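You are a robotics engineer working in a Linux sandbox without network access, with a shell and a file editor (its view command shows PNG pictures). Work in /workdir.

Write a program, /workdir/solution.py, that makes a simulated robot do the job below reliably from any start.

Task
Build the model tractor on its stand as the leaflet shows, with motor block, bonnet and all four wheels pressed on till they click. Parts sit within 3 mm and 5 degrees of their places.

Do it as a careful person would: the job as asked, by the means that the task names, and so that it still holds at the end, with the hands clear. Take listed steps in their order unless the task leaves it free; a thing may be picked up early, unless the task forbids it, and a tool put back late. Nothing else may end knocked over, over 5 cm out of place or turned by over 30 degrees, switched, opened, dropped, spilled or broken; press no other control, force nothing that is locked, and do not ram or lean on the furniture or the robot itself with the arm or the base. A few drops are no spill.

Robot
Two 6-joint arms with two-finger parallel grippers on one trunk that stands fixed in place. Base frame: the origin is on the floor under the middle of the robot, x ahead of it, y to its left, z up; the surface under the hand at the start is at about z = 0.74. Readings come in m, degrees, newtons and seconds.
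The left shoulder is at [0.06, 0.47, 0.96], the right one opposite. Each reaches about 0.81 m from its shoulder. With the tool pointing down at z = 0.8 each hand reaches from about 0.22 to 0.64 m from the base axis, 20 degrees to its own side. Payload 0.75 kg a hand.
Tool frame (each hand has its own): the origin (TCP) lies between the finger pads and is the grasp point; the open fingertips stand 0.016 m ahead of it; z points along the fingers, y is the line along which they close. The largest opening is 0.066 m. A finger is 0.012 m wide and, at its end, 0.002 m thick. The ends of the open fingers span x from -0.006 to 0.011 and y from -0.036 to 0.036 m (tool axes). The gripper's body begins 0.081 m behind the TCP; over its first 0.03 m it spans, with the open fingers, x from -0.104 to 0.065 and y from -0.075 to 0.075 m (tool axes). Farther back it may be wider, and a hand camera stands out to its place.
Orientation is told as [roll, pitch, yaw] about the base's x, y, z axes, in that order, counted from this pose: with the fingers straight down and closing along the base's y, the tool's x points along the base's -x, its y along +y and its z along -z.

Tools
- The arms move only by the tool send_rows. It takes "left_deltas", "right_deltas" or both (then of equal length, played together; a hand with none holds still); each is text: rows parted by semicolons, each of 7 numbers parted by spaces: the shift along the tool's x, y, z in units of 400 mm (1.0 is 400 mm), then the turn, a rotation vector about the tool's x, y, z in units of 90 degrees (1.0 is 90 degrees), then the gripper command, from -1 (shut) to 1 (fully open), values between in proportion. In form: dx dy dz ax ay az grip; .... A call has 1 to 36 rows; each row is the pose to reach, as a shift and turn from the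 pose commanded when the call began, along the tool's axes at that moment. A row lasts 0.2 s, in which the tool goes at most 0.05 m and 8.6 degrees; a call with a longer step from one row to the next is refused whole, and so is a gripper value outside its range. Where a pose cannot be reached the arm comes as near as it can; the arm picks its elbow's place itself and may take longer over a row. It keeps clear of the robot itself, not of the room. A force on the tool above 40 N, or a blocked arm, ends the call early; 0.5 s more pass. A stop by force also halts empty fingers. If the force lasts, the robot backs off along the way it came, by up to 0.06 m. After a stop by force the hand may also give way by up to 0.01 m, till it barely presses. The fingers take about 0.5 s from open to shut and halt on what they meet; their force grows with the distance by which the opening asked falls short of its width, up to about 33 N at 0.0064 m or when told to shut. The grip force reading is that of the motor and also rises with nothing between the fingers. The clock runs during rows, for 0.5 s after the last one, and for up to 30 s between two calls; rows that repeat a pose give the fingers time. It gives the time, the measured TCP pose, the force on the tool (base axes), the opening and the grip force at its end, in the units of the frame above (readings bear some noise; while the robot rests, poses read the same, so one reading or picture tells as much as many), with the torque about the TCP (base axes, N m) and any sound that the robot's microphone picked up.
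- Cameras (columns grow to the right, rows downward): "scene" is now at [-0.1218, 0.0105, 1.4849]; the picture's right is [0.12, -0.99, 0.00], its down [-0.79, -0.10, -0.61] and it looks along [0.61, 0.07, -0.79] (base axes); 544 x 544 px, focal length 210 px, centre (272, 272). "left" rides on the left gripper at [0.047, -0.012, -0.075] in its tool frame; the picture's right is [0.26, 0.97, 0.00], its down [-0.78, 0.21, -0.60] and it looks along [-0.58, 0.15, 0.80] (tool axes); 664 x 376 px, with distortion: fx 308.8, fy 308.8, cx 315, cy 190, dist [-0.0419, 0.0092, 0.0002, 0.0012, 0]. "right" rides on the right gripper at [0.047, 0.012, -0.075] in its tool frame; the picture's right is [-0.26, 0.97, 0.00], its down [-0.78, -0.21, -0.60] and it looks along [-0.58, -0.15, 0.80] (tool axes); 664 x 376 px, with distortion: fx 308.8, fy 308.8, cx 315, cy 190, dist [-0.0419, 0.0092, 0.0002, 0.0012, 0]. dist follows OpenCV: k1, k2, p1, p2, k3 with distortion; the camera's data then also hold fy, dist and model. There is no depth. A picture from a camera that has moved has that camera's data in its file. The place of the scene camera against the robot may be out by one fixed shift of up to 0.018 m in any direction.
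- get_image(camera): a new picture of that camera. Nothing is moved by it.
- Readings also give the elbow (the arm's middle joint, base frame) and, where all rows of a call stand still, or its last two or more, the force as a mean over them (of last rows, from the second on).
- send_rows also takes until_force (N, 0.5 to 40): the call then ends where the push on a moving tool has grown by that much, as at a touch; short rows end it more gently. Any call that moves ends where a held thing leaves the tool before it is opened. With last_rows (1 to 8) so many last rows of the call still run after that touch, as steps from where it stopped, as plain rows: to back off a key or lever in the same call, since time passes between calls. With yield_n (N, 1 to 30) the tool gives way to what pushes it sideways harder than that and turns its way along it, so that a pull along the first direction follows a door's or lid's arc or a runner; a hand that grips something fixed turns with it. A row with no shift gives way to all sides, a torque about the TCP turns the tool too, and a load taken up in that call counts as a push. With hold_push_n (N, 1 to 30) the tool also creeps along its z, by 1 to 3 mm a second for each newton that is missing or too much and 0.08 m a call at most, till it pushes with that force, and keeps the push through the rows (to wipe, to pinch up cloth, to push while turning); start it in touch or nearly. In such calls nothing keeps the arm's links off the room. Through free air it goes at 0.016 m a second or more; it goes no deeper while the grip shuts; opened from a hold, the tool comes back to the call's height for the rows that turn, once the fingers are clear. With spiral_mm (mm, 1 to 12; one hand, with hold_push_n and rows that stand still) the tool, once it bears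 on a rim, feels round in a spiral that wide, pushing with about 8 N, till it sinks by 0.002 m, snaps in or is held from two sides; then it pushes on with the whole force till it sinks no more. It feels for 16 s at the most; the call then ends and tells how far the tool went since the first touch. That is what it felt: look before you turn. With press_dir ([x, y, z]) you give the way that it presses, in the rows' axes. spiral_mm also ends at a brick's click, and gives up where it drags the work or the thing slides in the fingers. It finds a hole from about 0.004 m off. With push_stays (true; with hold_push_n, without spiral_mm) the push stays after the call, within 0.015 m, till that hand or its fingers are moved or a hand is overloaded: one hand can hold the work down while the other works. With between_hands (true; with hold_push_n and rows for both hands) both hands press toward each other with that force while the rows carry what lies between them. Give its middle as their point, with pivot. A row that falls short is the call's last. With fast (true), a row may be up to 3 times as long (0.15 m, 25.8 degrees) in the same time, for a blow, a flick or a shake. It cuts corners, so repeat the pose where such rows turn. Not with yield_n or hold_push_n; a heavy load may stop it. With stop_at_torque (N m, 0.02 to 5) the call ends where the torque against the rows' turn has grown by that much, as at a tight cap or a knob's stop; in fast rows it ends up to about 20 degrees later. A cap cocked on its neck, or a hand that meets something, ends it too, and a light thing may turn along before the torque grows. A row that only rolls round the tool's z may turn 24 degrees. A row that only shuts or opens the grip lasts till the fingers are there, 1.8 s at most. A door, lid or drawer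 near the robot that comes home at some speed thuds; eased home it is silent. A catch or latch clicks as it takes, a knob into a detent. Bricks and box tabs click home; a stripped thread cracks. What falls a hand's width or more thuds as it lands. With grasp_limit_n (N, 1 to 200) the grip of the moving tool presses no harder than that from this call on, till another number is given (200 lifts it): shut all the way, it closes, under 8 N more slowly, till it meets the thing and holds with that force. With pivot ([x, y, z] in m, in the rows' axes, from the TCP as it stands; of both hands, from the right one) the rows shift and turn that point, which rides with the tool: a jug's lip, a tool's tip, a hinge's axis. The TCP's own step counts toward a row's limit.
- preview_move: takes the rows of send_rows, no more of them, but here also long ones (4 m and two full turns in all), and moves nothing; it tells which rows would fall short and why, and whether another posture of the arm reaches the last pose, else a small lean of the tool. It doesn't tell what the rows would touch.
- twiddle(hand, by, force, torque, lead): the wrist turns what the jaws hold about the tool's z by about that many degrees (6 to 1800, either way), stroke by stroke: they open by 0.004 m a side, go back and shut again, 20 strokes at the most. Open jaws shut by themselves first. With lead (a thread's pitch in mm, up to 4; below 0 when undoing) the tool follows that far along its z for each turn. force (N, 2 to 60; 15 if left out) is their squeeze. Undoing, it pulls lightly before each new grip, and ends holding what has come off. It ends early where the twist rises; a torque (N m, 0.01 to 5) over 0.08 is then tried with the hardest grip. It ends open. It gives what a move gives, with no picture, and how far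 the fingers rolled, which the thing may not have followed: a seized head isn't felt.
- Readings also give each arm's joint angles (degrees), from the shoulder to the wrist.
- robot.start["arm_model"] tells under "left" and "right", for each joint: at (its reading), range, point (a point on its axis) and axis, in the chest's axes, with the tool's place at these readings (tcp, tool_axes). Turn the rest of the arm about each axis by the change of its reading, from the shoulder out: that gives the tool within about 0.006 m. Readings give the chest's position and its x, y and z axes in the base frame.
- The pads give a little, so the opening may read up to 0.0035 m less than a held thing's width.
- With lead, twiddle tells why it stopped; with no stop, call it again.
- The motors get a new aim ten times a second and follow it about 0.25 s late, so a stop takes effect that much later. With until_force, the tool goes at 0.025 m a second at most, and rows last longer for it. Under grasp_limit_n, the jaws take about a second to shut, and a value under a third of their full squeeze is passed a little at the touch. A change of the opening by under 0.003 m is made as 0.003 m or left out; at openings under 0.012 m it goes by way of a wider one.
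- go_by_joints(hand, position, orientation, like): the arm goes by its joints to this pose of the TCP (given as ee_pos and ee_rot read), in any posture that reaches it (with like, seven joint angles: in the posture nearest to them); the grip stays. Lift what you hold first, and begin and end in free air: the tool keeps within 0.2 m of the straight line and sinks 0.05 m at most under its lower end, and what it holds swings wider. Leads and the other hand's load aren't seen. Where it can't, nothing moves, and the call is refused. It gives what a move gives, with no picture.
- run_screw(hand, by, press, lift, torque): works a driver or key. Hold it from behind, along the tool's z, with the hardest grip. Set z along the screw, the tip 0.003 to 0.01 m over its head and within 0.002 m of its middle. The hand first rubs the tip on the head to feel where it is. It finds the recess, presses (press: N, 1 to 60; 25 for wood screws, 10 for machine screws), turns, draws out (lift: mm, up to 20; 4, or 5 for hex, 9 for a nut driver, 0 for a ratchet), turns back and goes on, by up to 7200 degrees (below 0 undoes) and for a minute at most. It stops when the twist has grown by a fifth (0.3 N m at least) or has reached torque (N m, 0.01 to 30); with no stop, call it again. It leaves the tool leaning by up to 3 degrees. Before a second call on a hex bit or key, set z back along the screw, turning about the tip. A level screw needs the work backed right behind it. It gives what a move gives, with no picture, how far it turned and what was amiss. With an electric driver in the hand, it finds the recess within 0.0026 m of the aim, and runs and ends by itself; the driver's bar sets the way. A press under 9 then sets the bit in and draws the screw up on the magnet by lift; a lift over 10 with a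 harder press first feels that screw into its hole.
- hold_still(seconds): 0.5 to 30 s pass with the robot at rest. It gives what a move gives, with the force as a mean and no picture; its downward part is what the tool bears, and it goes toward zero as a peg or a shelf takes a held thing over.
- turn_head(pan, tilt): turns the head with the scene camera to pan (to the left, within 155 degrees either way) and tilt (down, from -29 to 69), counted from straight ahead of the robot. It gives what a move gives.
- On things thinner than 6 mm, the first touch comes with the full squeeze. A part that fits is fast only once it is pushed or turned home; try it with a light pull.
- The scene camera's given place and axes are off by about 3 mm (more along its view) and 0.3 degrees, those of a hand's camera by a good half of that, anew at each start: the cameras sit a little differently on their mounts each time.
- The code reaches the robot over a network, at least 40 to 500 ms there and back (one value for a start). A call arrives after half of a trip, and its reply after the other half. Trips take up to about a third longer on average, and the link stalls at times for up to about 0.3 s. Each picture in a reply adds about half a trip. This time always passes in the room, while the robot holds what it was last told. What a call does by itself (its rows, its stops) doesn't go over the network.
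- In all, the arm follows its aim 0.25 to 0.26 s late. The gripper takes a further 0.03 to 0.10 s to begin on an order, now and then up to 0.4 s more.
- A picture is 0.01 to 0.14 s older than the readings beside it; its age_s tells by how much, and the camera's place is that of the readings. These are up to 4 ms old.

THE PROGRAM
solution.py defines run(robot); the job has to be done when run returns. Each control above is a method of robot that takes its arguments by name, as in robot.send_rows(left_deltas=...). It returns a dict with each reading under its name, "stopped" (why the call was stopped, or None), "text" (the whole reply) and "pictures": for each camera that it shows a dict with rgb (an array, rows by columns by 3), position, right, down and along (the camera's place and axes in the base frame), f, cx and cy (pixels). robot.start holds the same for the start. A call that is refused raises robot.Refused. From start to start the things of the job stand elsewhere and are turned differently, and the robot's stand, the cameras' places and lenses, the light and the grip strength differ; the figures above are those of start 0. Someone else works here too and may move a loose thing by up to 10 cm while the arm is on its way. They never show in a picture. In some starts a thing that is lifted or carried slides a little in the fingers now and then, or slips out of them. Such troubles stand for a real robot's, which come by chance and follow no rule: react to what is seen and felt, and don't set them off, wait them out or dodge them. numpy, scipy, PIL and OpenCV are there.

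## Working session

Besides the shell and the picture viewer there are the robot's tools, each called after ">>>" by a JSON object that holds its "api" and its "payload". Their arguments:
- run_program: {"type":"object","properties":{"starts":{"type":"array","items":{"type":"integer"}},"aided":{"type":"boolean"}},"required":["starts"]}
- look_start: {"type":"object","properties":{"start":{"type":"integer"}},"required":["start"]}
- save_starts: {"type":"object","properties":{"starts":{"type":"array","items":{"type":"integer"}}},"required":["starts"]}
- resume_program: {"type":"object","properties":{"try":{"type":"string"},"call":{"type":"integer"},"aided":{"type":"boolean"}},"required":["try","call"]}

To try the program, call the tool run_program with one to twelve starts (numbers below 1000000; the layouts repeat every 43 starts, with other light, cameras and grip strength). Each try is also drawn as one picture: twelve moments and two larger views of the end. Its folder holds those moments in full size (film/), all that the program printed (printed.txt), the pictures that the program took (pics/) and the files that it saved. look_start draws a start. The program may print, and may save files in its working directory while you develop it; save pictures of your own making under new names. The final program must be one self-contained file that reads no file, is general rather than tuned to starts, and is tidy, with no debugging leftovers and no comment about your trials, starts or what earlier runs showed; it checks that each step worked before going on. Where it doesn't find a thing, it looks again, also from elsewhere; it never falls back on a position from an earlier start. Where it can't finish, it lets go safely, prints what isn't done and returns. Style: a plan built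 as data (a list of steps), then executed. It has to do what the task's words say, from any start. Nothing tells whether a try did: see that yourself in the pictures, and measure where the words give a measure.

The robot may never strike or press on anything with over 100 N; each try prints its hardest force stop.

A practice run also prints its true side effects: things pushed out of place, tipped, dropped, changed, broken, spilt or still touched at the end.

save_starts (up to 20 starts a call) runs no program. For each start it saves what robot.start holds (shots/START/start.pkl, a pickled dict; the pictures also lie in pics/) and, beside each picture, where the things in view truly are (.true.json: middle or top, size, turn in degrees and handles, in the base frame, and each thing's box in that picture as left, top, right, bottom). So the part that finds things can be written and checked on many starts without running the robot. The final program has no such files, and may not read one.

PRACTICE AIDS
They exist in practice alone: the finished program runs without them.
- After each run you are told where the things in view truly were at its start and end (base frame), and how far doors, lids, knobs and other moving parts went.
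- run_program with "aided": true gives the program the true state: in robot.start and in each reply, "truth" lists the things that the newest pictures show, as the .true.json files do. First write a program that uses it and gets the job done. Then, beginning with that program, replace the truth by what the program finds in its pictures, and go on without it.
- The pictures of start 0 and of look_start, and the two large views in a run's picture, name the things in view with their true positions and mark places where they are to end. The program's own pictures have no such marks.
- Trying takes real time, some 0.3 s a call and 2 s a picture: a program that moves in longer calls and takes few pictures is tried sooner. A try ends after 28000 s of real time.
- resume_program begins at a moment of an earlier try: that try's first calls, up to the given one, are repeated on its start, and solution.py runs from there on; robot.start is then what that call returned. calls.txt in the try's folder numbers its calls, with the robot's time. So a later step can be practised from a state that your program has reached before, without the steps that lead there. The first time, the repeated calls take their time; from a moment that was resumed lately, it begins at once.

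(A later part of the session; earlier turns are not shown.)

```bash
cd /workdir; cat src/h_search.py src/i_skills.py
```

```text
# ---------------------------------------------------------------- finding the parts


def from_above(picture, height):
    """The pixel of each cell of the table at this height, and which cells the picture shows."""
    points = apply(inverse(picture.pose), np.dstack([CELLS, np.full(CELLS.shape[:2], height)]))
    pixels = picture.project(points)
    distance = np.linalg.norm(points, axis=2)
    shown = picture.shows(pixels, distance + 150) & (points[..., 2] > 0.6 * distance) & (distance < 450)
    shown &= picture.pose[2, 3] - height > 0.5 * distance
    return np.where(shown[..., None], pixels, 0).astype(np.float32), shown


def blurred(image, sigma):
    return cv2.GaussianBlur(image.astype(np.float32), (0, 0), sigma)


def corner_strength(picture):
    """High where sharp edges of several directions lie close together, as on a part and not on a shadow or a rim."""
    field = edge_field(np.log(picture.rgb + 40), 0.2) * cv2.erode(np.isinf(picture.blocked).astype(np.float32), np.ones((7, 7)))[..., None]
    strength = np.linalg.norm(field, axis=2)
    return blurred(strength ** 2, 9) - np.linalg.norm(blurred(field * strength[..., None], 9), axis=2)


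class Ground:
    """The table from above: where it is bare, where the boards lie, and where a part may be set down."""

    def __init__(self):
        self.seen, self.bare, self.wood, self.plain = np.zeros((4, *CELLS.shape[:2]), np.float32)

    def add(self, picture):
        pixels, shown = from_above(picture, (TABLE + BOARD) / 2)
        tones = picture.tones(picture.sample(pixels))
        bare, wood = (likeness(cv2.blur(tones, (2, 2)), COLOUR_NAMES.index(name)) > 0.12 for name in ('table', 'wood'))
        even = abs(tones[..., 0] - cv2.medianBlur(tones[..., 0], 5)) < 0.1
        for tally, cells in ((self.seen, True), (self.bare, bare), (self.wood, wood), (self.plain, (bare | wood) & even)):
            tally += shown & cells

    def clear(self, cells):
        """Notes that these cells are bare."""
        self.seen[cells] = self.bare[cells] = self.plain[cells] = 1

    def most(self, tally, share=0.5):
        return (tally > share * self.seen).astype(np.uint8)

    @property
    def front(self):
        """The x of the table's near edge."""
        share = (self.bare + self.wood).sum(1) / (self.seen.sum(1) + 30)
        return CELLS[np.argmax(np.convolve(share > 0.5, np.ones(5))[4:] == 5), 0, 0] + CELL

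    @property
    def boards(self):
        """The cells that the boards cover, with their rims."""
        wood = cv2.morphologyEx(self.most(self.wood), cv2.MORPH_OPEN, np.ones((7, 7)))
        outlines = cv2.findContours(wood, cv2.RETR_EXTERNAL, cv2.CHAIN_APPROX_SIMPLE)[0]
        boards = np.zeros_like(wood)
        for outline in sorted(outlines, key=cv2.contourArea)[-2:]:
            cv2.fillConvexPoly(boards, np.rint(cv2.boxPoints(cv2.minAreaRect(outline))).astype(np.int32), 1)
        return cv2.dilate(boards, None) > 0

    def heights(self):
        """How low a hand may go over each cell. It stays high over the far corners, which are no part of the job."""
        boards = self.boards
        across = CELLS[0, boards.any(0), 1]
        outside = (CELLS[..., 1] > across.max(initial=300) + 20) | (CELLS[..., 1] < across.min(initial=-300) - 60)
        return np.where(outside & (CELLS[..., 0] > self.front + 255), TABLE + 100, np.where(boards, BOARD, TABLE))

    def level_room(self):
        """For each cell, how far the plain ground of one height reaches round it."""
        plain = self.most(self.plain, 0.6) & (CELLS[..., 0] > self.front) & (self.heights() < TABLE + 50)
        boards = self.boards
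        levels = (~boards, cv2.erode(boards.astype(np.uint8), np.ones((7, 7))))
        return sum(cv2.distanceTransform(plain & level, cv2.DIST_L2, 5) for level in levels) * CELL


def candidates(pictures, kind, front, count):
    """Places on the table where a small thing with the colours of this kind shows in all views, the likeliest first."""
    colour, corners, seen = np.zeros((3, *CELLS.shape[:2]), np.float32)
    for picture in pictures:
        pixels, shown = from_above(picture, BOARD + 8)
        shown &= CELLS[..., 0] > front
        colour[shown] += colour_evidence(picture.tones(picture.sample(pixels)[shown]))[:, kind.model.main_colour].clip(0)
        corners += np.sqrt(cv2.remap(corner_strength(picture), pixels, None, cv2.INTER_LINEAR).clip(0)) * shown
        seen += shown
    colour, corners = (blurred(tally / (seen + 0.3), 2.5) for tally in (colour, corners))
    colour, corners = ((tally - blurred(tally, 12)).clip(0) for tally in (colour, corners))
    strength = corners * (colour + 0.05) * np.interp(CELLS[..., 0], front + np.array([370, 440]), (1, 0))
    peaks = np.argwhere((strength == cv2.dilate(strength, np.ones((15, 15)))) & (strength > 1e-4))
    return [np.r_[CELLS[tuple(peak)], BOARD + 8] for peak in sorted(peaks, key=lambda peak: -strength[tuple(peak)])[:count]]


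def best_views(pictures, point, reach, count):
    """The pictures that show most of a ball round the point, from nearest."""
    ball = point + reach * unit(np.array(list(itertools.product((-1, 0, 1), (-1, 0, 1), (0, 1))), float))

    def worth(picture):
        seen = apply(inverse(picture.pose), ball)
        distance = np.linalg.norm(point - picture.pose[:3, 3])
        return (picture.shows(picture.project(seen), distance + 150) & (seen[:, 2] > 0)).mean() ** 3 * 250 / distance

    return [picture for picture in sorted(pictures, key=worth)[::-1][:count] if worth(picture) > 0.08]


def socket_evidence(picture, kind, where):
    """From -1 to 1: whether the sockets that should face the camera show as dark spots, not as nothing or as grooves."""
    facing = -unit(apply(inverse(where), picture.pose[:3, 3]))[2]
    if facing < 0.3 or not kind.sockets:
        return 0.0
    slips = np.array(list(itertools.product((-2, -1, 0, 1, 2), (-2, -1, 0, 1, 2), [0])))
    middles = slips[:, None] + np.array(kind.sockets)
    patches = middles[:, :, None, None] + np.vstack([0 * X, circle(4.6, 4)])[:, None] + circle(1.2, 8)
    rgb = picture.sample(picture.pixels_of(apply(where, patches.reshape(-1, 8, 3))))
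    middle, *around = np.log(np.median(rgb.mean(2), axis=1) + 10).reshape(patches.shape[:3]).T
    contrast = (np.percentile(around, 10, axis=0) - middle).mean(0).max()
    return min(1, 4 * facing - 1) * np.clip(contrast / 0.07 - 1, -1, 1)


@dataclass
class Sighting:
    """A pose that may explain some pictures, and the share of its edges that they show."""
    score: float
    pose: np.ndarray
    support: float = 0.0


def ranked(sightings):
    return sorted(sightings, key=lambda sighting: -sighting.score)


class Search:
    """Seeks how a part of one kind lies near a point, in the two pictures that show that place best."""

    def __init__(self, pictures, kind, point):
        self.kind, self.model, self.point = kind, kind.model, point
        self.pictures = best_views(pictures, point, self.model.reach, 2)
        self.windows = [Window(picture, apply(inverse(picture.pose), point), 1.3 * self.model.reach + 25,
                               max(1.4, self.model.reach / 15)) for picture in self.pictures]

    def slid(self, where):
        """Slides a pose to its best place in each picture, and puts it where those lines of sight meet."""
        middle = apply(where, self.model.middle)
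        lowest = apply(where, self.model.extremes)[:, 2].min()
        weight, pull, scores = np.outer(Z, Z) * 0.08, Z * 0.08 * (middle[2] - lowest + BOARD - 4), []
        for picture, window in zip(self.pictures, self.windows):
            score, in_camera = window.match(self.model, inverse(picture.pose) @ where)
            sight = picture.pose[:3, :3] @ unit(apply(in_camera, self.model.middle))
            across = np.eye(3) - np.outer(sight, sight)
            weight, pull, scores = weight + across, pull + across @ picture.pose[:3, 3], scores + [score]
        return Sighting(np.mean(scores), moved(where, np.linalg.solve(weight, pull) - middle))

    def climbed(self, sighting):
        sighting = self.slid(sighting.pose)
        for degrees, axis in itertools.product((18, 11, 6), np.eye(3)):
            middle = shift(*apply(sighting.pose, self.model.middle))
            turned = [middle @ turn(axis, side * degrees) @ inverse(middle) @ sighting.pose for side in SIDES]
            sighting = ranked([sighting, *map(self.slid, turned)])[0]
        return sighting

    def polished(self, where):
        """Fits a pose to the edges, and tells how well it then explains the pictures."""
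        model, (main, *rest) = self.model, self.pictures
        loose, slack = (adjoint(shift(*model.middle)) @ spread(*by) @ adjoint(shift(*model.middle)).T for by in ((5, 12), (1, 1)))
        where = main.pose @ fit_edges(main, model, inverse(main.pose) @ where, loose, (8, 6, 5, 4, 3), more_pictures=rest).in_camera
        fits = [fit_edges(picture, model, inverse(picture.pose) @ where, slack, (3, 2)) for picture in self.pictures]
        scores = [Window(picture, apply(fit.in_camera, model.middle), model.reach + 5, max(0.8, model.reach / 30))
                  .match(model, fit.in_camera, slide=False)[0] for picture, fit in zip(self.pictures, fits)]
        support = sum(fit.support * fit.edges for fit in fits) / max(1, sum(fit.edges for fit in fits))
        sockets = sum(socket_evidence(picture, self.kind, picture.pose @ fit.in_camera) for picture, fit in zip(self.pictures, fits))
        upright = 1.1 if where[2, 2] > 0.85 and self.kind not in WHEELS else 1.0
        return Sighting(np.mean(scores) * (0.3 + support) * upright * (1 + 0.2 * sockets), where, support)

    def guesses(self, count):
        """The best few of the poses in which the part can rest, turned all ways."""
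        turns = [turn(Z, yaw) @ lying for lying, _ in self.kind.rests for yaw in range(0, 360, 20)] if self.pictures else []
        tries = ranked(self.slid(self.kind.standing(turned, *self.point[:2], BOARD)) for turned in self.kind.unlike(turns, 10))
        distinct = self.kind.unlike([guess.pose for guess in tries], 35)[:count]
        return [guess for guess in tries if any(guess.pose is where for where in distinct)]

    def refined(self, guesses):
        climbs = ranked(map(self.climbed, guesses))
        return ranked(self.polished(guess.pose) for guess in climbs[:3] + guesses)[0]

    def right_way_round(self, sighting):
        """Compares all the ways in which the part could fill much the same space. The best comes first."""
        for _ in range(3):
            ways = ranked([sighting] + [self.polished(sighting.pose @ flip) for flip in self.kind.flips])
            if ways[0].score < 1.05 * sighting.score:
                break
            sighting = ways[0]
        distinct = self.kind.unlike([way.pose for way in ways], 30)
        return [way for way in ways if any(way.pose is where for where in distinct)]


# ---------------------------------------------------------------- looking and moving

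WIDE_SEARCH = (14, 10, 8, 5, 3, 2, 2)


class Trouble(Exception):
    """A step cannot be done as things stand."""


class Bench:
    """The robot at the table: what it knows of the things, and how it looks at them and moves among them."""

    def __init__(self, robot, kinds):
        self.rig = Rig(robot)
        self.belief, self.arms = self.rig.belief, self.rig.arms
        self.chassis = Thing(self.belief, CHASSIS)
        self.parts = [Thing(self.belief, kind) for kind in kinds]
        self.ground, self.floor, self.far = Ground(), np.full(CELLS.shape[:2], TABLE + 100), 640.0
        self.cradles = {kind: [] for kind in kinds}

    @property
    def things(self):
        """All that is known to stand somewhere; fitted parts count as part of the chassis."""
        return [thing for thing in (self.chassis, *self.parts) if thing.found and thing.place is None]

    def load(self, arm):
        return next((thing for thing in self.things if thing.parent is arm), None)

    def space(self, without, hand=None, far=0.0):
        clouds = [apply(thing.pose, thing.model.shell) for thing in self.things if thing is not without]
        if hand:
            clouds.append(apply(hand.pose, hand_cloud(round(hand.gap, -1))))
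        return Space(clouds, self.floor, max(far, self.far))

    def check_load(self, arm):
        """Notices when the hand has lost its load, which is then taken to lie below it."""
        load = self.load(arm)
        if load and arm.gap < load.held_gap - 7:
            below = load.kind.standing(pose(load.pose[:3, :3]), *load.middle[:2], BOARD)
            load.restart(None, below, spread(20, 20), below)
            raise Trouble(f'the {load.kind.name} slipped out of the fingers')

    def drive(self, arm, orders, pace):
        """Commands joint angles. True if the motion was stopped."""
        stopped = self.rig.command(arm, orders, pace)
        self.check_load(arm)
        return stopped

    def move(self, arm, path, pace):
        return self.drive(arm, arm.orders_for([arm.angles(tool) for tool in path]), pace)

    def creep(self, arm, goal):
        """A short leg through free air. The next one counts from where the hand has truly come to rest."""
        if not self.move(arm, [goal], 6.0) and apart(arm.pose, goal)[0] < 6:
            arm.anchor()

    def lean_on(self, arm, force, point, steps=()):
        """Pushes with this force at a point in the tool, and meanwhile takes these steps across it."""
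        order = arm.orders_for([arm.joints])[-1] + arm.sag(force, point)
        laps = [order + arm.sway(step, point, unit(force)) + arm.sag(0.2 * step, point) for step in steps]
        self.drive(arm, [order, *laps, order], 5.0)

    def feel_round(self, arm, way, point):
        """Lets the robot feel round for a hole. It is told to press aslant, so that the soft arm pushes along the way."""
        press = unit(arm.point_motion(point)[0] @ arm.sag(way, point))
        self.rig.play({arm: [arm.aim] * 10}, hold_push_n=4, spiral_mm=4, press_dir=(press @ arm.aim[:3, :3]).tolist())
        arm.lose_aim()
        self.check_load(arm)
        self.rig.resync(arm)

    def route(self, arm, goal):
        load = self.load(arm)
        bodies = [(hand_model(round(max(arm.gap, arm.opening))), np.eye(4))] + ([(load.model, load.local)] if load else [])
        return self.space(load, self.rig.other(arm), max(arm.pose[0, 3], goal[0, 3]) + 40).route(arm, goal, bodies)

    def travel(self, arm, goal):
        self.rig.resync(arm)
        path, shortfall = self.route(arm, goal)
        if path is None:
            raise Trouble('there is no free way for the hand')
        arm.trim = np.zeros(6)
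        pace = 10.0 if shortfall > 3 else 28.0 if self.load(arm) else 42.0
        if self.drive(arm, arm.orders_for(path), pace) or apart(arm.pose, goal)[0] > 22:
            arm.lose_aim()
            raise Trouble('the hand was held up on its way')
        arm.anchor()

    def back_off(self, arm):
        """Draws a hand that is close to something back along its fingers."""
        behind = arm.pose @ shift(z=-30)
        if self.space(self.load(arm)).room(hand_model(round(arm.gap)), arm.pose) < 10 and arm.reaches(behind):
            self.move(arm, [behind], 6.0)

    def park(self, arm):
        home = shift(300, arm.side * 360, 1020) @ pointing(-arm.side * 20)
        if apart(arm.pose, home)[0] > 40:
            self.travel(arm, home)

    def viewpoint(self, arm, point, distance, azimuth=0.0, lean=0.0, roll=0.0):
        """A free tool pose, as near as may be to the one asked for, that shows the point between the fingertips."""
        eye = arm.camera.local[:3, 3]
        sight = unit(np.array([0, 0, 15.0]) - eye)
        space = self.space(self.load(arm), self.rig.other(arm), point[0] + 20)
        options = itertools.product(range(-36, 49, 12), (1, 0.75, 0.5, 0), (0, 30, 70, 120))
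        for more_lean, share, farther in sorted(options, key=lambda o: abs(o[0]) + (1 - o[1]) * 35 + o[2] * 0.4):
            turned = pointing(bearing(arm, point) + azimuth * share, lean + more_lean, roll * share)
            tool = shift(*point) @ turned @ shift(*-(eye + sight * (distance + farther)))
            if arm.spare(tool) > 4 and space.room(hand_model(WIDEST), tool) > 12:
                return tool
        raise Trouble('there is no place to look from')

    def look(self, arm, point, distance, **direction):
        viewpoint = self.viewpoint(arm, np.array(point, float), distance, **direction)
        if arm.opening < WIDEST:
            self.rig.grip(arm, WIDEST)
        self.travel(arm, viewpoint)
        return self.rig.picture(arm)

    def measure(self, arm, picture, thing, jumps=(), spans=(8, 5, 3, 2, 2), least=0.25, others=(), start=None):
        """Fits the thing to the picture and, if enough of its edges are found, takes that in.
        jumps: other poses that it may have gone to unnoticed; one is believed if it fits clearly better."""
        expected, covariance, _ = self.belief.relation(arm.camera, thing)
        view = inverse(arm.camera.pose)
        others = [(other.model, view @ other.pose) for other in others]
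        fit = fit_edges(picture, thing.model, expected, covariance, spans, start, others)
        if len(jumps):
            loose = thing.own(spread(4, 8), thing.level)
            rivals = [fit_edges(picture, thing.model, view @ jump, covariance + loose, spans, None, others) for jump in jumps]
            rival = max(rivals, key=lambda rival: rival.support * min(rival.edges, 0.8 * fit.edges + 10))
            if rival.support > max(1.12 * fit.support + 0.02, least):
                thing.loosen(spread(4, 8), thing.level)
                fit = fit_edges(picture, thing.model, expected, covariance + loose, (3, 2), rival.in_camera, others)
        if fit.support < least:
            return False
        self.belief.absorb(arm.camera, thing, fit)
        picture.pose = arm.camera.pose
        return True

    def check_fingers(self, arm, picture):
        """Learns from the fingers' outline how the camera sits on the hand."""
        picture.blocked[:] = np.inf
        expected, covariance, _ = self.belief.relation(arm.camera, arm)
        fit = fit_edges(picture, finger_model(round(arm.gap, 1)), expected, covariance, (14, 10, 6, 3, 2))
        fit.information = fit.information * 0.3
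        self.belief.absorb(arm.camera, arm, fit)
        self.rig.develop(arm, picture)

    def level_chassis(self, where, mm, degrees):
        """Starts afresh from the knowledge that the stand is flat on the table, near this pose."""
        where = shift(*where[:2, 3], TABLE) @ turn(Z, heading(where))
        self.chassis.restart(None, where, spread((mm, mm, 0.4), (0.05, 0.05, degrees)), where)

    def seek_chassis(self, arm, picture):
        """Finds the chassis on its blue plate in a picture, however it is turned."""
        chassis, grid = self.chassis, picture.grid(4)
        blue = likeness(picture.tones(cv2.blur(picture.rgb, (5, 5))[grid[..., 1], grid[..., 0]]), COLOUR_NAMES.index('blue'))
        points = picture.ground(grid[(blue > 0.3) & picture.shows(grid)].tolist() + [[0, 0]])
        points = points[(points[:, 0] > 220) & (points[:, 0] < 680) & (abs(points[:, 1]) < 200)]
        if len(points) < 60:
            return False
        centre = chassis.pose[:3, 3] if chassis.found else np.median(points, axis=0)
        yaws = heading(chassis.pose) + np.arange(-32, 33, 8) if chassis.found else range(0, 360, 8)
        view = inverse(picture.pose)
        window = Window(picture, apply(view, centre + Z * 44), 190, 4.0)
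        guesses = sorted((window.match(chassis.model, view @ shift(*centre) @ turn(Z, yaw)) for yaw in yaws),
                         key=lambda guess: -guess[0])
        fits = [fit_edges(picture, chassis.model, guess, spread(12, 5), (14, 12, *WIDE_SEARCH[1:])) for _, guess in guesses[:5]]
        best = max(fits, key=lambda fit: fit.support)
        if not chassis.found:
            self.level_chassis(picture.pose @ best.in_camera, 40, 10)
        seen = best.edges > 200 and self.measure(arm, picture, chassis, (), (4, 3, 2, 2), 0.3, start=best.in_camera)
        chassis.found |= seen
        return seen

    def calibrate(self, arm):
        """Finds the chassis and, by seeing it from several sides, the arm's own errors."""
        self.park(self.rig.other(arm))
        for point in ((450, 0), (380, 0), (520, 0), (450, 60), (450, -60)):
            picture = self.look(arm, self.chassis.middle if self.chassis.found else (*point, 770), 290, azimuth=arm.side * 20)
            self.check_fingers(arm, picture)
            if self.seek_chassis(arm, picture):
                break
        else:
            raise Trouble('the chassis is not to be seen')
        for azimuth, lean, roll in ((0, 0, 0), (0, 10, 50), (0, 10, -50), (arm.side * 40, 25, 0), (0, 20, -arm.side * 100)):
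            picture = self.look(arm, self.chassis.middle, 200, azimuth=azimuth, lean=lean, roll=roll)
            if not self.measure(arm, picture, self.chassis, spans=WIDE_SEARCH, least=0.35):
                self.seek_chassis(arm, picture)

    def refind_chassis(self, arms, park=True):
        """Measures the chassis anew after it may have been shifted."""
        self.level_chassis(self.chassis.pose, 40, 10)
        for arm in arms:
            if park:
                self.park(self.rig.other(arm))
            views = ({}, {'lean': 15, 'roll': 50}, {'lean': 15, 'roll': -50})
            if not any(self.seek_chassis(arm, self.look(arm, self.chassis.middle, 220, **view)) for view in views):
                raise Trouble('the chassis is not to be seen')

    def overview(self):
        """Pictures of both sides of the table."""
        pictures = []
        for arm in self.arms[::-1]:
            self.park(self.rig.other(arm))
            for x, y in ((370, 90), (470, 170), (610, 160), (600, 340), (460, 370), (310, 400), (300, 230)):
                pictures.append(self.look(arm, (x, arm.side * y, BOARD), 270).without([self.chassis]))
        return pictures

    def survey(self, pictures):
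        """Notes where these pictures show the parts that are still to be fitted."""
        pictures = [picture.without([]) for picture in pictures]
        loose = sorted((part for part in self.parts if part.place is None), key=lambda part: EASIEST_FIRST.index(part.kind))
        for part in loose:
            part.found = False
        for part in loose:
            for sighting in self.sightings(part, pictures)[:1]:
                self.assume(part, sighting)
                for picture in pictures:
                    picture.block(part.model, part.pose)

    def sightings(self, part, pictures, near=None):
        """Where these pictures may show a part, the likeliest first."""
        sightings = []
        for point in candidates(pictures, part.kind, self.ground.front, 9):
            search = Search(pictures, part.kind, point)
            if search.pictures and (near is None or np.linalg.norm((point - near)[:2]) < 170):
                sightings = ranked(sightings + [search.refined(search.guesses(2))])
                if sightings[0].support > 0.36 * part.kind.contrast:
                    break
        return [sighting for sighting in sightings if sighting.support > 0.17 * part.kind.contrast]

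    def assume(self, part, sighting):
        part.found = True
        part.restart(None, sighting.pose, spread(4, 6), sighting.pose)

    def nearer_arm(self, point):
        return min(self.arms, key=lambda arm: np.linalg.norm(arm.shoulder - point))

    def close_search(self, arm, part, views):
        others = [thing for thing in self.things if thing is not part]
        pictures = [self.look(arm, part.middle, 135 + part.model.reach, **view).without(others) for view in views]
        search = Search(pictures, part.kind, part.middle)
        return search if len(search.pictures) == len(views) else None, pictures[-1]

    @staticmethod
    def socket_views(arm, part, poses):
        """The two directions from which the sockets of a part on its side would show, whichever way round it lies."""
        for where in poses:
            if abs(where[2, 2]) < 0.5:
                sights = wrap(heading(swing(X, where[:3, 2])) - bearing(arm, part.middle) + np.array([0, 180])).clip(-165, 165)
                return [{'azimuth': azimuth, 'lean': 15 * np.cos(np.radians(azimuth - sight)), 'roll': azimuth - sight}
                        for azimuth, sight in zip(sights.clip(-70, 70), sights)]
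        return []

    def inspect(self, part):
        """Makes sure from close pictures how a part lies. False if it is not where it was last seen."""
        arm = self.nearer_arm(part.middle)
        self.park(self.rig.other(arm))
        side = arm.side * (-1) ** part.failures
        views = self.socket_views(arm, part, [part.pose] * (part.kind in WHEELS))
        search, picture = self.close_search(arm, part, views or [{'azimuth': 40 * side, 'lean': 18}, {'azimuth': -25 * side, 'lean': 3}])
        ways = search.right_way_round(search.refined([Sighting(0, part.pose), *search.guesses(5)])) if search else []
        if not ways or ways[0].support < 0.22 * part.kind.contrast:
            return False
        ways = [way for way in ways if way.score > (0.7 if part.failures else 0.85) * ways[0].score]
        if len(ways) > 1:
            views = self.socket_views(arm, part, [way.pose for way in ways])
            search, picture = self.close_search(arm, part, views or [{'lean': 5, 'roll': side * 125} for side in SIDES])
            if search:
                again = [search.polished(way.pose) for way in ways]
                ways = ranked(replace(new, score=old.score + new.score) for old, new in zip(ways, again))
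        best = ways[0].pose
        if len(ways) > 1 and part.failures % 2 and part.kind.alike(best, part.pose, 30):
            best = ways[1].pose
        part.restart(arm.camera, inverse(arm.camera.pose) @ best, spread(1.2, 1.5), best @ shift(*part.model.middle))
        part.hand_to(None)
        self.measure(arm, picture, part, spans=(3, 2, 2), least=0.2 * part.kind.contrast)
        self.settle(part)
        return True

    def settle(self, thing):
        """Takes in that a thing's lowest point touches the table or a board."""
        foot = min(thing.model.extremes, key=lambda point: apply(thing.pose, point)[2])
        at, up = apply(thing.pose, foot), thing.pose[2, :3]
        levels = {min(BOARD, self.floor[cell_of(at + step * 9)]) for step in (X, -X, Y, -Y)}
        miss = min((level - at[2] for level in levels), key=abs)
        if abs(miss) < 6:
            self.belief.constrain(None, thing, [np.r_[up, np.cross(foot, up)]], [miss], [0.8])

    def confirm(self, part, sightings):
        """Looks closely at the likeliest sightings till one proves to be the part."""
        for sighting in sightings[:3]:
            self.assume(part, sighting)
            if self.inspect(part):
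                return True
        part.found = False
        return False

    def locate(self, part):
        """Finds a part where it was last, else round about, else anywhere on the table."""
        if part.found:
            point, arm = np.r_[part.middle[:2], BOARD], self.nearer_arm(part.middle)
            if self.inspect(part):
                return
            part.found = False
            pictures = [self.look(arm, point + step, 270).without(self.things) for step in circle(70, 4)]
            if self.confirm(part, self.sightings(part, pictures, point)):
                return
        pictures = self.overview()
        self.survey(pictures)
        others = [thing for thing in self.things if thing is not part]
        if not any(self.confirm(part, self.sightings(part, [picture.without(things) for picture in pictures]))
                   for things in (others, [])):
            raise Trouble(f'the {part.kind.name} is not to be seen')
```

```bash
cd /workdir; cat src/j_handle.py src/l_plan.py; cat src/c0_colours.py
```

```text
# ---------------------------------------------------------------- handling the parts


class Handler(Bench):
    """Picks parts up, sets them down, and turns them over on the table where it must."""

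    def pick(self, part, hold):
        arm, name = hold.arm, part.kind.name
        grasp, squared = inverse(part.pose) @ hold.tool, inverse(part.pose) @ hold.where @ hold.grasp.tool
        self.park(self.rig.other(arm))
        space = self.space(part, far=part.middle[0] + 30)
        arm.opening = max((min(WIDEST, hold.grasp.width + more) for more in (20, 14, 8)),
                          key=lambda gap: min(4, space.room(hand_model(gap), hold.tool)))
        self.travel(arm, hold.tool @ shift(z=-32))
        picture = self.rig.picture(arm)
        part.loosen(spread((1, 1, 0.2), (0.3, 0.3, 1)), part.level)
        nudges = [moved(part.pose, step) for step in (0 * X, *circle(5, 6))]
        if not self.measure(arm, picture, part, nudges, least=0.2 * part.kind.contrast,
                            others=[self.chassis] * (part is not self.chassis)):
            raise Trouble(f'the {name} is no longer where it was')
        goal, part.taken_by = part.pose @ grasp, hold.grasp
        for back in (23, 15):
            self.creep(arm, goal @ shift(z=-back))
        self.move(arm, [goal], 5.0)
        if (inverse(goal) @ arm.pose)[2, 3] < -3:
            arm.anchor()
            self.move(arm, [goal], 5.0)
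        if (inverse(goal) @ arm.pose)[2, 3] < -5:
            self.move(arm, [goal @ shift(z=-36)], 10.0)
            raise Trouble(f'the fingers did not get round the {name}')
        self.rig.grip(arm, 0)
        if not -6 < arm.gap - hold.grasp.width < 4:
            self.let_go(arm, part)
            raise Trouble(f'the fingers did not close on the {name} as they should')
        self.take_over(arm, part, squared)

    def take_over(self, arm, part, grasp):
        """The fingers have centred the part and squared it with their pads."""
        part.source, part.held_gap = part.pose, arm.gap
        if part.on_edge and part.middle[2] < BOARD + part.model.extremes.max() + 3 and not self.cradle_under(part):
            self.cradles[part.kind].append(part.pose)
        part.hand_to(arm)
        part.loosen(spread((0.6, 4, 0.6), (8, 2, 5)), arm.pose @ shift(*FINGERTIP))
        contact = grasp @ shift(*FINGERTIP)
        misses = -untwist(shift(*-FINGERTIP) @ part.local @ contact)
        self.belief.constrain(arm, part, adjoint(inverse(contact))[[1, 3, 5]], misses[[1, 3, 5]], (0.5, 0.04, 0.025))

    def cradle_under(self, part):
        return any(np.linalg.norm(apply(cradle, part.model.middle) - part.middle) < 15 for cradle in self.cradles[part.kind])

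    def watch_load(self, arm, picture):
        """Sees how the part sits in the fingers now, even if it has slid."""
        part, tips = self.load(arm), arm.pose @ shift(*FINGERTIP)
        part.loosen(spread((0.4, 0.1, 0.4), (0.3, 1.5, 0.3)), tips)
        slides = [tips @ shift(x, 0, z) @ turn(Y, degrees) @ inverse(tips) @ part.pose
                  for x, z, degrees in ((0, 0, 0), (4, 0, 0), (-4, 0, 0), (0, 5, 0), (0, 0, 14), (0, 0, -14))]
        return self.measure(arm, picture, part, slides, least=0.18, others=[self.chassis])

    def let_go(self, arm, part):
        """Opens as far as there is room, and draws the fingers back."""
        if part.parent is arm:
            part.hand_to(None)
        space, tool = self.space(part, far=part.middle[0] + 30), arm.pose
        self.rig.grip(arm, max((min(WIDEST, round(arm.gap) + more) for more in (16, 11, 7, 5)),
                               key=lambda gap: min(1.5, space.room(hand_model(gap), tool))))
        self.move(arm, [tool @ shift(z=-32)], 8.0)

    def put(self, part, where):
        """Sets a held part down at this pose."""
        arm = part.parent
        self.park(self.rig.other(arm))
        self.travel(arm, moved(where @ inverse(part.local), Z * 25))
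        self.watch_load(arm, self.rig.picture(arm))
        goal = where @ inverse(part.local)
        for height in (15, 7):
            self.creep(arm, moved(goal, Z * height))
        self.move(arm, [moved(goal, -Z * 2.5)], 3.0)
        if part.on_edge and arm.pose[2, 3] > goal[2, 3] + 1.5:
            self.feel_round(arm, -Z, apply(inverse(arm.pose), part.middle - Z * part.model.extremes.max()))
            self.move(arm, [arm.pose], 4.0)
        self.let_go(arm, part)
        part.loosen(spread(1.5, 3), part.level)

    def stops_for(self, part):
        """Poses in which the part would rest safely: in an empty cradle, or on plain ground well away from everything."""
        clear = np.ones(CELLS.shape[:2], np.uint8)
        clear[cell_of(self.space(part).points)] = 0
        level, clear = self.ground.level_room(), cv2.distanceTransform(clear, cv2.DIST_L2, 5) * CELL
        for cradle in self.cradles[part.kind]:
            if clear[cell_of(apply(cradle, part.model.middle))] > 15:
                yield from ((cradle @ way_round, 25) for way_round in (np.eye(4), shift(z=2 * part.model.middle[2]) @ turn(X, 180)))
        worth = np.minimum(level - 0.8 * part.model.reach, 15) + np.minimum(clear - part.model.reach, 45)
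        worth[(level < 0.8 * part.model.reach + 4) | (clear < part.model.reach + 12) | (abs(CELLS[..., 1]) > 400)
              | (abs(CELLS[..., 0] - self.ground.front - 200) > 145)] = 0
        for _ in range(12):
            cell = np.unravel_index(worth.argmax(), worth.shape)
            if worth[cell] <= 0:
                break
            for lying, tipping in part.kind.rests:
                for turned in part.kind.unlike([turn(Z, yaw) @ lying for yaw in range(0, 360, 20)] if tipping > 8.5 else [], 7):
                    yield part.kind.standing(turned, *CELLS[cell], self.floor[cell]), 250 / tipping + (60 - worth[cell]) / 3
            worth[np.linalg.norm(CELLS - CELLS[cell], axis=2) < 80] = 0

    def planner(self, part, goal):
        return Planner(self.arms, part.kind, goal, lambda: self.stops_for(part), self.space(part, far=part.middle[0] + 30),
                       part.shunned)

    def set_aside(self, part, planner):
        """Puts a held part where it can best be taken again."""
        stop = planner.stop(part.parent, part.grasp)
        self.put(part, stop.where if stop.arm else part.source)

    def fetch(self, part, place):
        """Gets the part into a hand so that it can be put on its place, and gives that hold."""
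        for _ in range(6):
            on_pegs = part.parent is self.chassis
            if on_pegs:
                part.hand_to(None)
            else:
                self.locate(part)
            planner = self.planner(part, self.chassis.pose @ place)
            hold = planner.pick(part.pose)
            if hold.arm is None:
                raise Trouble(f'there is no way to take the {part.kind.name}')
            self.pick(part, hold)
            self.move(hold.arm, [moved(hold.arm.pose, 30 * (part.pose[:3, 2] if on_pegs else Z))], 8.0)
            self.watch_load(hold.arm, self.rig.picture(hold.arm))
            last = planner.to_goal(hold.arm, part.grasp, LEEWAY)
            if last.arm:
                return last
            self.set_aside(part, planner)
        raise Trouble(f'the {part.kind.name} could not be brought into a usable grip')


# ---------------------------------------------------------------- the plan

ATTEMPTS = 5


@dataclass
class Step:
    name: str
    action: callable
    details: tuple = ()


def fit(kind, place, side=''):
    """The step that puts one part on its place, which is given in the tractor's axes."""
    return Step(f'fit the {side}{kind.name}', Builder.fit, (kind, place))


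ON_DASH, ON_BONNET = shift(-20.0, 0, 80.2), shift(32.4, 0, 96.0)

PLAN = [
    Step('find the chassis and the parts', Builder.take_stock),
    Step('draw the stand within reach', Builder.draw_stand),
    fit(MOTOR, shift(23.0, 0, 66.0)),
    fit(GRILLE, shift(64.3, 0, 66.0)),
    fit(DASH, ON_DASH),
    fit(BONNET, ON_BONNET),
    fit(REAR_WHEEL, shift(-61.0, 38.0, 66.0) @ turn(X, -90), 'left '),
    fit(REAR_WHEEL, shift(-61.0, -38.0, 66.0) @ turn(X, 90), 'right '),
    Step('press the rear wheels home', Builder.press_wheels, (REAR_WHEEL,)),
    fit(FRONT_WHEEL, shift(58.3, 36.0, 48.0) @ turn(X, -90), 'left '),
    fit(FRONT_WHEEL, shift(58.3, -36.0, 48.0) @ turn(X, 90), 'right '),
    Step('press the front wheels home', Builder.press_wheels, (FRONT_WHEEL,)),
    fit(BALLAST, shift(87.7, 0, 56.0)),
    fit(SEAT, shift(-60.6, 0, 80.2)),
    fit(MUDGUARD, shift(-61.0, 24.5, 80.2), 'left '),
    fit(MUDGUARD, shift(-61.0, -24.5, 80.2) @ turn(Z, 180), 'right '),
    fit(ROLL_BAR, shift(-86.3, 0, 80.2)),
    fit(STEERING_WHEEL, ON_DASH @ COLUMN),
    fit(AIR_CLEANER, ON_BONNET @ shift(-15.8, -4.8, 14)),
    fit(EXHAUST, ON_BONNET @ shift(18.7, 4.8, 14)),
    Step('check the whole tractor', Builder.check_all),
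]


def run(robot):
    builder = Builder(robot, [step.details[0] for step in PLAN if step.action is Builder.fit])
    undone = list(itertools.dropwhile(builder.carry_out, PLAN))
    builder.withdraw()
    print('Not done: ' + ', '.join(step.name for step in undone) if undone else 'The tractor is built.')
# ---------------------------------------------------------------- what the things look like

# Log brightness, log red over green and log green over blue against the table's white: mean and spread of each.
COLOURS = {
    'blue': (-0.75, 0.45, -0.09, 0.06, -0.26, 0.07),
    'frame': (-0.75, 0.50, 0.00, 0.035, -0.05, 0.045),
    'black': (-1.40, 0.45, 0.07, 0.07, 0.05, 0.10),
    'steel': (-0.60, 0.55, 0.02, 0.11, 0.05, 0.10),
    'teal': (-0.80, 0.45, -0.70, 0.30, -0.02, 0.06),
    'grey': (-0.52, 0.35, 0.035, 0.045, 0.01, 0.07),
    'cream': (-0.30, 0.45, 0.085, 0.055, 0.20, 0.10),
    'yellow': (-0.60, 0.45, 0.29, 0.10, 0.90, 0.25),
    'brown': (-1.08, 0.40, 0.44, 0.11, 0.22, 0.11),
    'red': (-0.85, 0.40, 0.75, 0.16, 0.45, 0.18),
    'copper': (-1.05, 0.35, 0.40, 0.14, 0.28, 0.16),
    'orange': (-0.55, 0.35, 0.30, 0.18, 0.38, 0.22),
    'bars': (-1.00, 0.50, 0.11, 0.08, 0.20, 0.15),
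    'pipe': (-0.70, 0.35, 0.06, 0.07, 0.07, 0.11),
    'table': (-0.05, 0.35, 0.00, 0.025, 0.00, 0.035),
    'wood': (-0.18, 0.35, 0.15, 0.035, 0.24, 0.055),
}
COLOUR_NAMES = list(COLOURS)
COLOUR_MEANS = np.array(list(COLOURS.values()), np.float32)[:, 0::2]
COLOUR_SPREADS = np.array(list(COLOURS.values()), np.float32)[:, 1::2]
COLOUR_PEAKS = (COLOUR_SPREADS[-1].prod() / COLOUR_SPREADS.prod(1)) ** 0.25
CREAM = COLOUR_NAMES.index('cream')
SHADE_W, CREAM_FLOOR = 12.0, -0.2
```

```bash
cd /workdir; cat src/k_build.py
```

```text
# ---------------------------------------------------------------- building


class Fitting:
    """A held part at its place on the tractor. Heights count from that place, out along the pegs."""

    def __init__(self, bench, part, place):
        self.bench, self.rig, self.part, self.place = bench, bench.rig, part, place
        self.arm, self.helper = part.parent, bench.rig.other(part.parent)
        self.tip, self.clicks_before, self.braced = part.kind.travel, bench.rig.clicks, False

    @property
    def where(self):
        return self.bench.chassis.pose @ self.place

    @property
    def way(self):
        return self.where[:3, 2]

    @property
    def offset(self):
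        return inverse(self.where) @ self.part.pose

    @property
    def height(self):
        return self.offset[2, 3]

    @property
    def clicked(self):
        return self.rig.clicks > self.clicks_before

    def tool_at(self, height, aside=0.0):
        return self.where @ shift(*Z * height + aside) @ inverse(self.part.local)

    def watch(self):
        """Measures the part and the chassis from the hand that holds it. True if the chassis was seen."""
        picture = self.rig.picture(self.arm)
        self.bench.watch_load(self.arm, picture)
        return self.bench.watch_chassis(self.arm, picture, self.part)

    def witness(self):
        """Measures both from the other hand; it looks at a wheel's inner face."""
        bench, point = self.bench, self.where[:3, 3] + self.way * 15
        azimuth = wrap(heading(swing(X, self.way)) - bearing(self.helper, point)) if self.part.kind in WHEELS else 0.0
        seen = False
        with suppress(Trouble):
            picture = bench.look(self.helper, point, 190, azimuth=azimuth, lean=27)
            self.part.loosen(spread(0.7, 0.7), self.part.level)
            seen = (bench.watch_chassis(self.helper, picture, self.part)
                    and bench.measure(self.helper, picture, self.part, others=[bench.chassis]))
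        bench.park(self.helper)
        return seen

    def push(self, newtons, radius=0.0):
        """Pushes along the pegs, circling meanwhile round the present spot."""
        steps = circle(radius * np.linspace(0.3, 1.7, 17).clip(0, 1), 17, 2) @ self.where[:3, :3].T if radius else []
        self.bench.lean_on(self.arm, -self.way * newtons, self.part.local[:3, 3], steps)

    def engage(self):
        """Lowers the part from just over the pegs and, if it lands on them, feels round. True if it has gone on."""
        for clearance in (18, 11, 4):
            self.bench.creep(self.arm, self.tool_at(self.tip + clearance))
        self.bench.move(self.arm, [self.tool_at(self.tip - 0.5)], 3.0)
        self.push(5)
        if self.height > self.tip - 3.5:
            self.bench.feel_round(self.arm, -self.way, self.part.local[:3, 3])
            if self.braced:
                self.bear_down()
        self.bench.chassis.loosen(spread((1, 1, 0), (0, 0, 0.5)), self.bench.chassis.pose)
        return self.height <= self.tip - 3 and np.linalg.norm(self.offset[:2, 3]) < 6

    def slide_on(self):
        """True if the part has gone all the way down, or as far as its catch."""
        for newtons, radius in ((4, 0.0), (6, 1.5), (8, 2.5)):
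            if not self.clicked and (newtons < 5 or self.height > 2.5):
                self.push(newtons, radius)
        self.relax()
        self.watch()
        return self.clicked or (self.height < (4.5 if self.part.kind.clicks else 2.5) and np.linalg.norm(self.offset[:2, 3]) < 4)

    def relax(self):
        self.bench.move(self.arm, [self.arm.pose], 4.0)

    def brace_poses(self):
        """Where the other hand's shut fingertips can hold the stand's plate down, across from a wheel; the best first."""
        chassis, (x, y) = self.bench.chassis, self.place[:2, 3]
        tools, costs = [], []
        for along in (0, 25, -25, 50, -50, 75, -75):
            spot = apply(chassis.pose, (np.clip(x + along, -92, 92), -np.sign(y) * 52, 8))
            for turned in itertools.product(range(0, 360, 30), (0, 15, 30, 45), range(0, 360, 45)):
                tools.append(shift(*spot) @ pointing(*turned) @ shift(*-FINGERTIP))
                costs.append(0.3 * abs(along) + max(0, self.bench.ground.front + 10 - spot[0]))
        costs, space = costs + strain(self.helper, np.array(tools), 0.01), self.bench.space(None, self.arm)
        for index in np.argsort(costs)[:np.isfinite(costs).sum()]:
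            lifted = moved(tools[index], Z * 10)
            if all(space.room(hand_model(0), lifted @ shift(z=-back)) > 7 for back in (0, 30, 70)):
                yield tools[index]

    def bear_down(self):
        helper = self.helper
        self.rig.resync(helper)
        self.bench.drive(helper, [helper.orders_for([helper.joints])[-1] + helper.sag(self.way * 4 - Z * 18, FINGERTIP)], 6.0)

    @contextmanager
    def stand_held(self):
        """A wheel is pressed on from the side, so meanwhile the other hand keeps the stand from sliding."""
        bench, helper = self.bench, self.helper
        self.rig.grip(helper, 0)
        for tool in itertools.islice(self.brace_poses(), 0, 40, 5):
            near = moved(tool, Z * 12) @ shift(z=-16)
            if bench.route(helper, near)[1] < 5:
                break
        else:
            yield
            return
        bench.travel(helper, near)
        bench.creep(helper, moved(tool, Z * 10))
        bench.move(helper, [moved(tool, -Z * 2)], 4.0)
        self.bear_down()
        self.braced = True
        try:
            bench.chassis.loosen(spread((1, 1, 0), (0, 0, 0.5)), bench.chassis.pose)
            self.watch()
            yield
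        finally:
            self.braced = False
            bench.move(helper, [helper.pose, moved(tool, Z * 10), near], 8.0)

    def press_home(self):
        """Pushes harder and harder till the part clicks."""
        start = self.height
        for newtons in (9, 12, 15, 18, 21, 24, 27):
            if not self.clicked and self.height > start - 6:
                self.push(newtons)
        self.relax()
        return self.clicked

    def draw_back(self):
        """Takes the part straight off the pegs."""
        self.bench.move(self.arm, [moved(self.arm.pose, self.way * max(0, self.tip + 20 - self.height))], 5.0)
        self.rig.resync(self.arm)
        self.arm.anchor()

    def attempt(self):
        """True if the part has been put on; otherwise it is over the pegs again. Wheels are pressed home later."""
        with self.stand_held() if self.part.kind in WHEELS else nullcontext():
            done = self.engage() and self.slide_on() and (self.part.kind not in PRESSED_AT_ONCE or self.press_home())
            if not done and not self.clicked:
                self.draw_back()
        return done or self.clicked

    def carry_out(self):
        self.bench.park(self.helper)
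        self.bench.travel(self.arm, self.tool_at(self.tip + 25))
        for attempt in range(4):
            seen = self.watch()
            if attempt or not seen or self.part.kind is REAR_WHEEL:
                seen = self.witness() or seen
            if not seen:
                self.bench.refind_chassis([self.helper], park=False)
                self.bench.park(self.helper)
                self.watch()
            if self.attempt():
                return
        raise Trouble(f'the {self.part.kind.name} does not go on')


class Squeeze:
    """Both hands press a pair of wheels home, with shut fingertips on the hubs. Their pushes cancel, so the stand stays."""

    def __init__(self, bench, wheels):
        self.bench, self.rig, self.wheels = bench, bench.rig, wheels

    def bearing_on(self, arm, wheel):
        """How an arm can best bear on a wheel's hub: the cost, the tool's pose on the chassis and the point of the touch."""
        chassis, space = self.bench.chassis.pose, self.bench.space(None)
        hub, out = apply(chassis @ wheel.place, Z * (2 * wheel.model.middle[2] + 1)), (chassis @ wheel.place)[:3, 2]
        ways = np.array(list(itertools.product(range(-45, 46, 15), (30, 40, 50, 60), range(0, 360, 45))))
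        turns = [pointing(heading(swing(X, -out)) + aside, lean, roll) for aside, lean, roll in ways]
        points = [FINGERTIP + X * np.clip(-15 * out @ turned[:3, 0], -5, 5) for turned in turns]
        tools = np.array([shift(*hub) @ turned @ shift(*-point) for turned, point in zip(turns, points)])
        costs = strain(arm, tools, 0) + 0.4 * abs(ways[:, 0]) + abs(ways[:, 1] - 48) + 5 * abs(np.sin(np.radians(ways[:, 2])))
        for index in np.argsort(costs)[:np.isfinite(costs).sum()]:
            if all(space.room(hand_model(0), moved(tools[index], out * mm) @ shift(z=-back)) > least
                   for mm, back, least in ((5, 0, 3), (14, 0, 8), (22, 20, 8))):
                return costs[index], inverse(chassis) @ tools[index], points[index]
        return np.inf, None, None

    def touch(self, arm, wheel, tool):
        """Brings the fingertips onto the hub."""
        def tool_at(mm):
            return self.bench.chassis.pose @ moved(tool, wheel.place[:3, 2] * mm)

        self.rig.grip(arm, 0)
        self.bench.travel(arm, tool_at(22) @ shift(z=-12))
        self.bench.watch_chassis(arm, self.rig.picture(arm))
        for mm in (15, 7):
            self.bench.creep(arm, tool_at(mm))
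        self.bench.move(arm, [tool_at(-3)], 4.0)

    def press(self, pushes):
        """Pushes harder and harder till both wheels have clicked. pushes: for each arm its way and its point."""
        rests = {arm: arm.orders_for([arm.joints])[-1] for arm in pushes}
        sags = {arm: arm.sag(*push) for arm, push in pushes.items()}
        for newtons in range(6, 31, 3):
            before = self.rig.clicks
            stopped = self.rig.command_together({arm: rests[arm] + newtons * sags[arm] for arm in pushes})
            for wheel in [wheel for wheel in self.wheels if not wheel.caught][:self.rig.clicks - before]:
                wheel.caught = True
            if stopped or all(wheel.caught for wheel in self.wheels):
                break
        self.rig.command_together({arm: rests[arm] - 4 * sags[arm] for arm in pushes})

    def carry_out(self):
        bench = self.bench
        options = [[(arm, wheel, *self.bearing_on(arm, wheel)) for arm, wheel in zip(bench.arms, wheels)]
                   for wheels in itertools.permutations(self.wheels)]
        sides = min(options, key=lambda sides: sum(side[2] for side in sides))
        if any(tool is None for _, _, _, tool, _ in sides):
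            raise Trouble('the hands cannot reach both hubs')
        for arm, wheel, _, tool, _ in sides:
            self.touch(arm, wheel, tool)
        outs = {arm: (bench.chassis.pose @ wheel.place)[:3, 2] for arm, wheel, *_ in sides}
        self.press({arm: (-outs[arm], point) for arm, *_, point in sides})
        for arm, out in outs.items():
            bench.move(arm, [moved(arm.pose, out * 20) @ shift(z=-12)], 8.0)


class Builder(Handler):
    """The steps of the job."""

    def take_stock(self):
        for arm in self.arms:
            self.calibrate(arm)
        pictures = self.overview()
        for picture in pictures:
            self.ground.add(picture)
        self.floor, self.far = self.ground.heights(), self.ground.front + 385
        self.survey(pictures)

    @staticmethod
    def beyond_plate(where, points):
        """How far points of the table lie outside the plate of a stand at this pose."""
        return (abs((points - where[:2, 3]) @ where[:2, :2]) - (105, 62)).max(-1)

    def stand_goal(self):
        """Where the stand should be: clear of the boards and the table's edge, with the awkward places in a hand's reach
        and the middle of the tractor in that of both."""
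        stand, nearest = self.chassis, max(342.0, self.ground.front + 72)
        obstacles = np.vstack([CELLS[self.ground.boards], self.space(stand).points[:, :2]])
        awkward = [[shift(90, 0, 80) @ pointing(0, 8, roll) for roll in (0, 180)],
                   *([shift(-61, 27 * side, 90) @ pointing(90 * side, 15) @ shift(*-FINGERTIP)] for side in SIDES)]
        middle = np.array([shift(25, 0, 130) @ pointing(0, lean, roll) for lean in (-15, 0, 15) for roll in (0, 180)])

        def clearance(where):
            return self.beyond_plate(where, obstacles).min(initial=20)

        def cost(step):
            where = moved(stand.pose, step)
            spares = [max(arm.spare(where @ np.array(tools)).max() for arm in self.arms) for tools in awkward]
            room = min(clearance(moved(stand.pose, step * share)) for share in (0.25, 0.5, 0.75, 1))
            return (sum(1.5 * max(0, 17 - spare) for spare in spares) + 0.3 * max(0, self.ground.front + 85 - where[0, 3])
                    + sum(np.clip(12 - arm.spare(where @ middle).max(), 0, 25) for arm in self.arms)
                    + 0.2 * abs(where[0, 3] - 352) + 0.15 * abs(where[1, 3]) + 0.05 * abs(step[1])
                    + 3 * max(0, min(6, clearance(stand.pose)) - room) + 10 * step.any())

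        steps = itertools.product(np.minimum(0, nearest + np.arange(0, 25, 6) - stand.pose[0, 3]), range(-80, 81, 10), [0])
        return moved(stand.pose, min(np.array([(0, 0, 0), *steps]), key=cost))

    def draw_stand(self):
        """Slides the stand over the table to where the hands can work on all of the tractor."""
        stand, goal = self.chassis, self.stand_goal()
        step = (goal - stand.pose)[:3, 3]
        if not step.any():
            return
        planner = self.planner(stand, goal)
        hold = planner.first_pick(stand.pose)
        if hold.arm is None:
            raise Trouble('there is no way to take hold of the stand')
        arm, newtons = hold.arm, 6.0
        self.ground.clear(self.beyond_plate(stand.pose, CELLS) < 8)
        self.pick(stand, hold)
        for _ in range(30):
            left = (goal - stand.pose)[:3, 3] @ unit(step)
            if left < 10:
                break
            aim = moved(goal @ inverse(stand.local), -unit(step) * max(0.4 * left, left - 22))
            self.drive(arm, [arm.orders_for([arm.angles(aim)])[-1] + arm.sag(unit(step) * newtons + Z * 4, FINGERTIP)], 8.0)
            newtons = np.clip(newtons + 0.25 * (aim - arm.pose)[:3, 3] @ unit(step), 0, 18)
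        self.move(arm, [arm.pose], 14.0)
        self.let_go(arm, stand)
        self.refind_chassis(self.arms)
        if apart(stand.pose, goal)[0] > 30:
            raise Trouble('the stand did not follow the hand')

    def watch_chassis(self, arm, picture, *in_front):
        self.chassis.loosen(spread((0.2, 0.2, 0), (0, 0, 0.1)), self.chassis.pose)
        return self.measure(arm, picture.without(in_front), self.chassis, spans=(10, 6, 4, 3, 2, 2))

    def mount(self, part, place):
        """Notes that a part is on its place, or with None that it is not."""
        part.place = place
        fitted = [solid.at(part.place) for part in self.parts if part.place is not None for solid in part.model.solids]
        self.chassis.model = Model(CHASSIS.model.solids + fitted)

    def pictures_of(self, point, arm):
        """Pictures of a point on the tractor, one after the other, at first from where this hand is."""
        if arm:
            yield arm, self.rig.picture(arm)
        nearer = self.nearer_arm(point)
        for arm, roll in ((nearer, 0), (self.rig.other(nearer), 0), (nearer, 90 * nearer.side)):
            self.park(self.rig.other(arm))
            yield arm, self.look(arm, point, 165, lean=12, roll=roll)

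    def sits(self, part, place, arm=None):
        """Whether pictures show a part on its place. If not, the part is left with the pose that they show."""
        shifts = [shift(z=4), shift(z=8)] + [turn(Z, 180)] * (part.kind.turns == 1)
        astray, slack = 0, 6.0 if part.kind in WHEELS else 2.5
        for arm, picture in self.pictures_of(apply(self.chassis.pose @ place, part.model.middle), arm):
            where = self.chassis.pose @ place
            part.restart(self.chassis, place, spread((0.5, 0.5, 1.5), 1.5), where)
            if self.watch_chassis(arm, picture, part) and self.measure(
                    arm, picture, part, [where @ step for step in shifts], least=0.2, others=[self.chassis]):
                offset = inverse(place) @ part.local
                if (np.linalg.norm(offset[:3, 3]) < slack and angle(offset[:3, 2], Z) < 2 * slack
                        and part.kind.alike(offset, np.eye(4), 30)):
                    return True
                astray += 1
                if astray == 2:
                    return False
        part.hand_to(None)
        return False

    def put_on(self, part, place):
        """Puts a loose part on its place, and gives that place as the part has been turned."""
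        hold = self.fetch(part, place)
        place = inverse(self.chassis.pose) @ hold.where
        fitting = Fitting(self, part, place)
        try:
            fitting.carry_out()
        except Trouble:
            if part.parent is hold.arm:
                part.shunned.append(hold.grasp)
            if part.parent is hold.arm or np.linalg.norm((part.pose - hold.where)[:2, 3]) > 15:
                raise
        part.caught = fitting.clicked
        self.let_go(hold.arm, part)
        if not part.caught and (not self.sits(part, place, hold.arm) or part.kind in PRESSED_AT_ONCE):
            raise Trouble(f'the {part.kind.name} does not sit on its place')
        return place

    def fit(self, kind, place):
        """Takes the nearest loose part of this kind and puts it on its place."""
        part = min((part for part in self.parts if part.kind is kind and part.place is None),
                   key=lambda part: np.linalg.norm(part.middle - apply(self.chassis.pose, place[:3, 3])))
        try:
            self.mount(part, self.put_on(part, place))
        except Trouble:
            part.failures += 1
            with suppress(Trouble):
                if part.parent in self.arms:
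                    self.set_aside(part, self.planner(part, self.chassis.pose @ place))
            raise

    def press_wheels(self, kind):
        """Presses the pair of wheels of this kind home."""
        wheels = [part for part in self.parts if part.kind is kind]
        if not all(wheel.caught for wheel in wheels):
            Squeeze(self, wheels).carry_out()
            self.refind_chassis(self.arms[:1])
        if not all(wheel.caught for wheel in wheels):
            raise Trouble('not both wheels have clicked')

    def check_all(self):
        """Looks once more at each part that is not held by a catch, and puts it back if it has come off."""
        for part in self.parts:
            place = part.place
            if not part.kind.clicks:
                self.mount(part, None)
                if self.sits(part, place):
                    self.mount(part, place)
                else:
                    self.fit(part.kind, place)

    def recover(self):
        """Frees the hands after trouble, and makes sure of the chassis."""
        for arm in self.arms:
            part = self.load(arm)
            if part is self.chassis:
                self.let_go(arm, part)
            elif part:
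                self.put(part, part.source)
            self.back_off(arm)
        if self.chassis.found:
            self.refind_chassis([self.nearer_arm(self.chassis.middle)])

    def carry_out(self, step):
        """True if the step was done, in however many attempts."""
        for _ in range(ATTEMPTS):
            try:
                step.action(self, *step.details)
                return True
            except Trouble as trouble:
                print(f'{step.name}: {trouble}')
                with suppress(Trouble):
                    self.recover()
        return False

    def withdraw(self):
        for arm in self.arms:
            with suppress(Trouble):
                self.park(arm)
```

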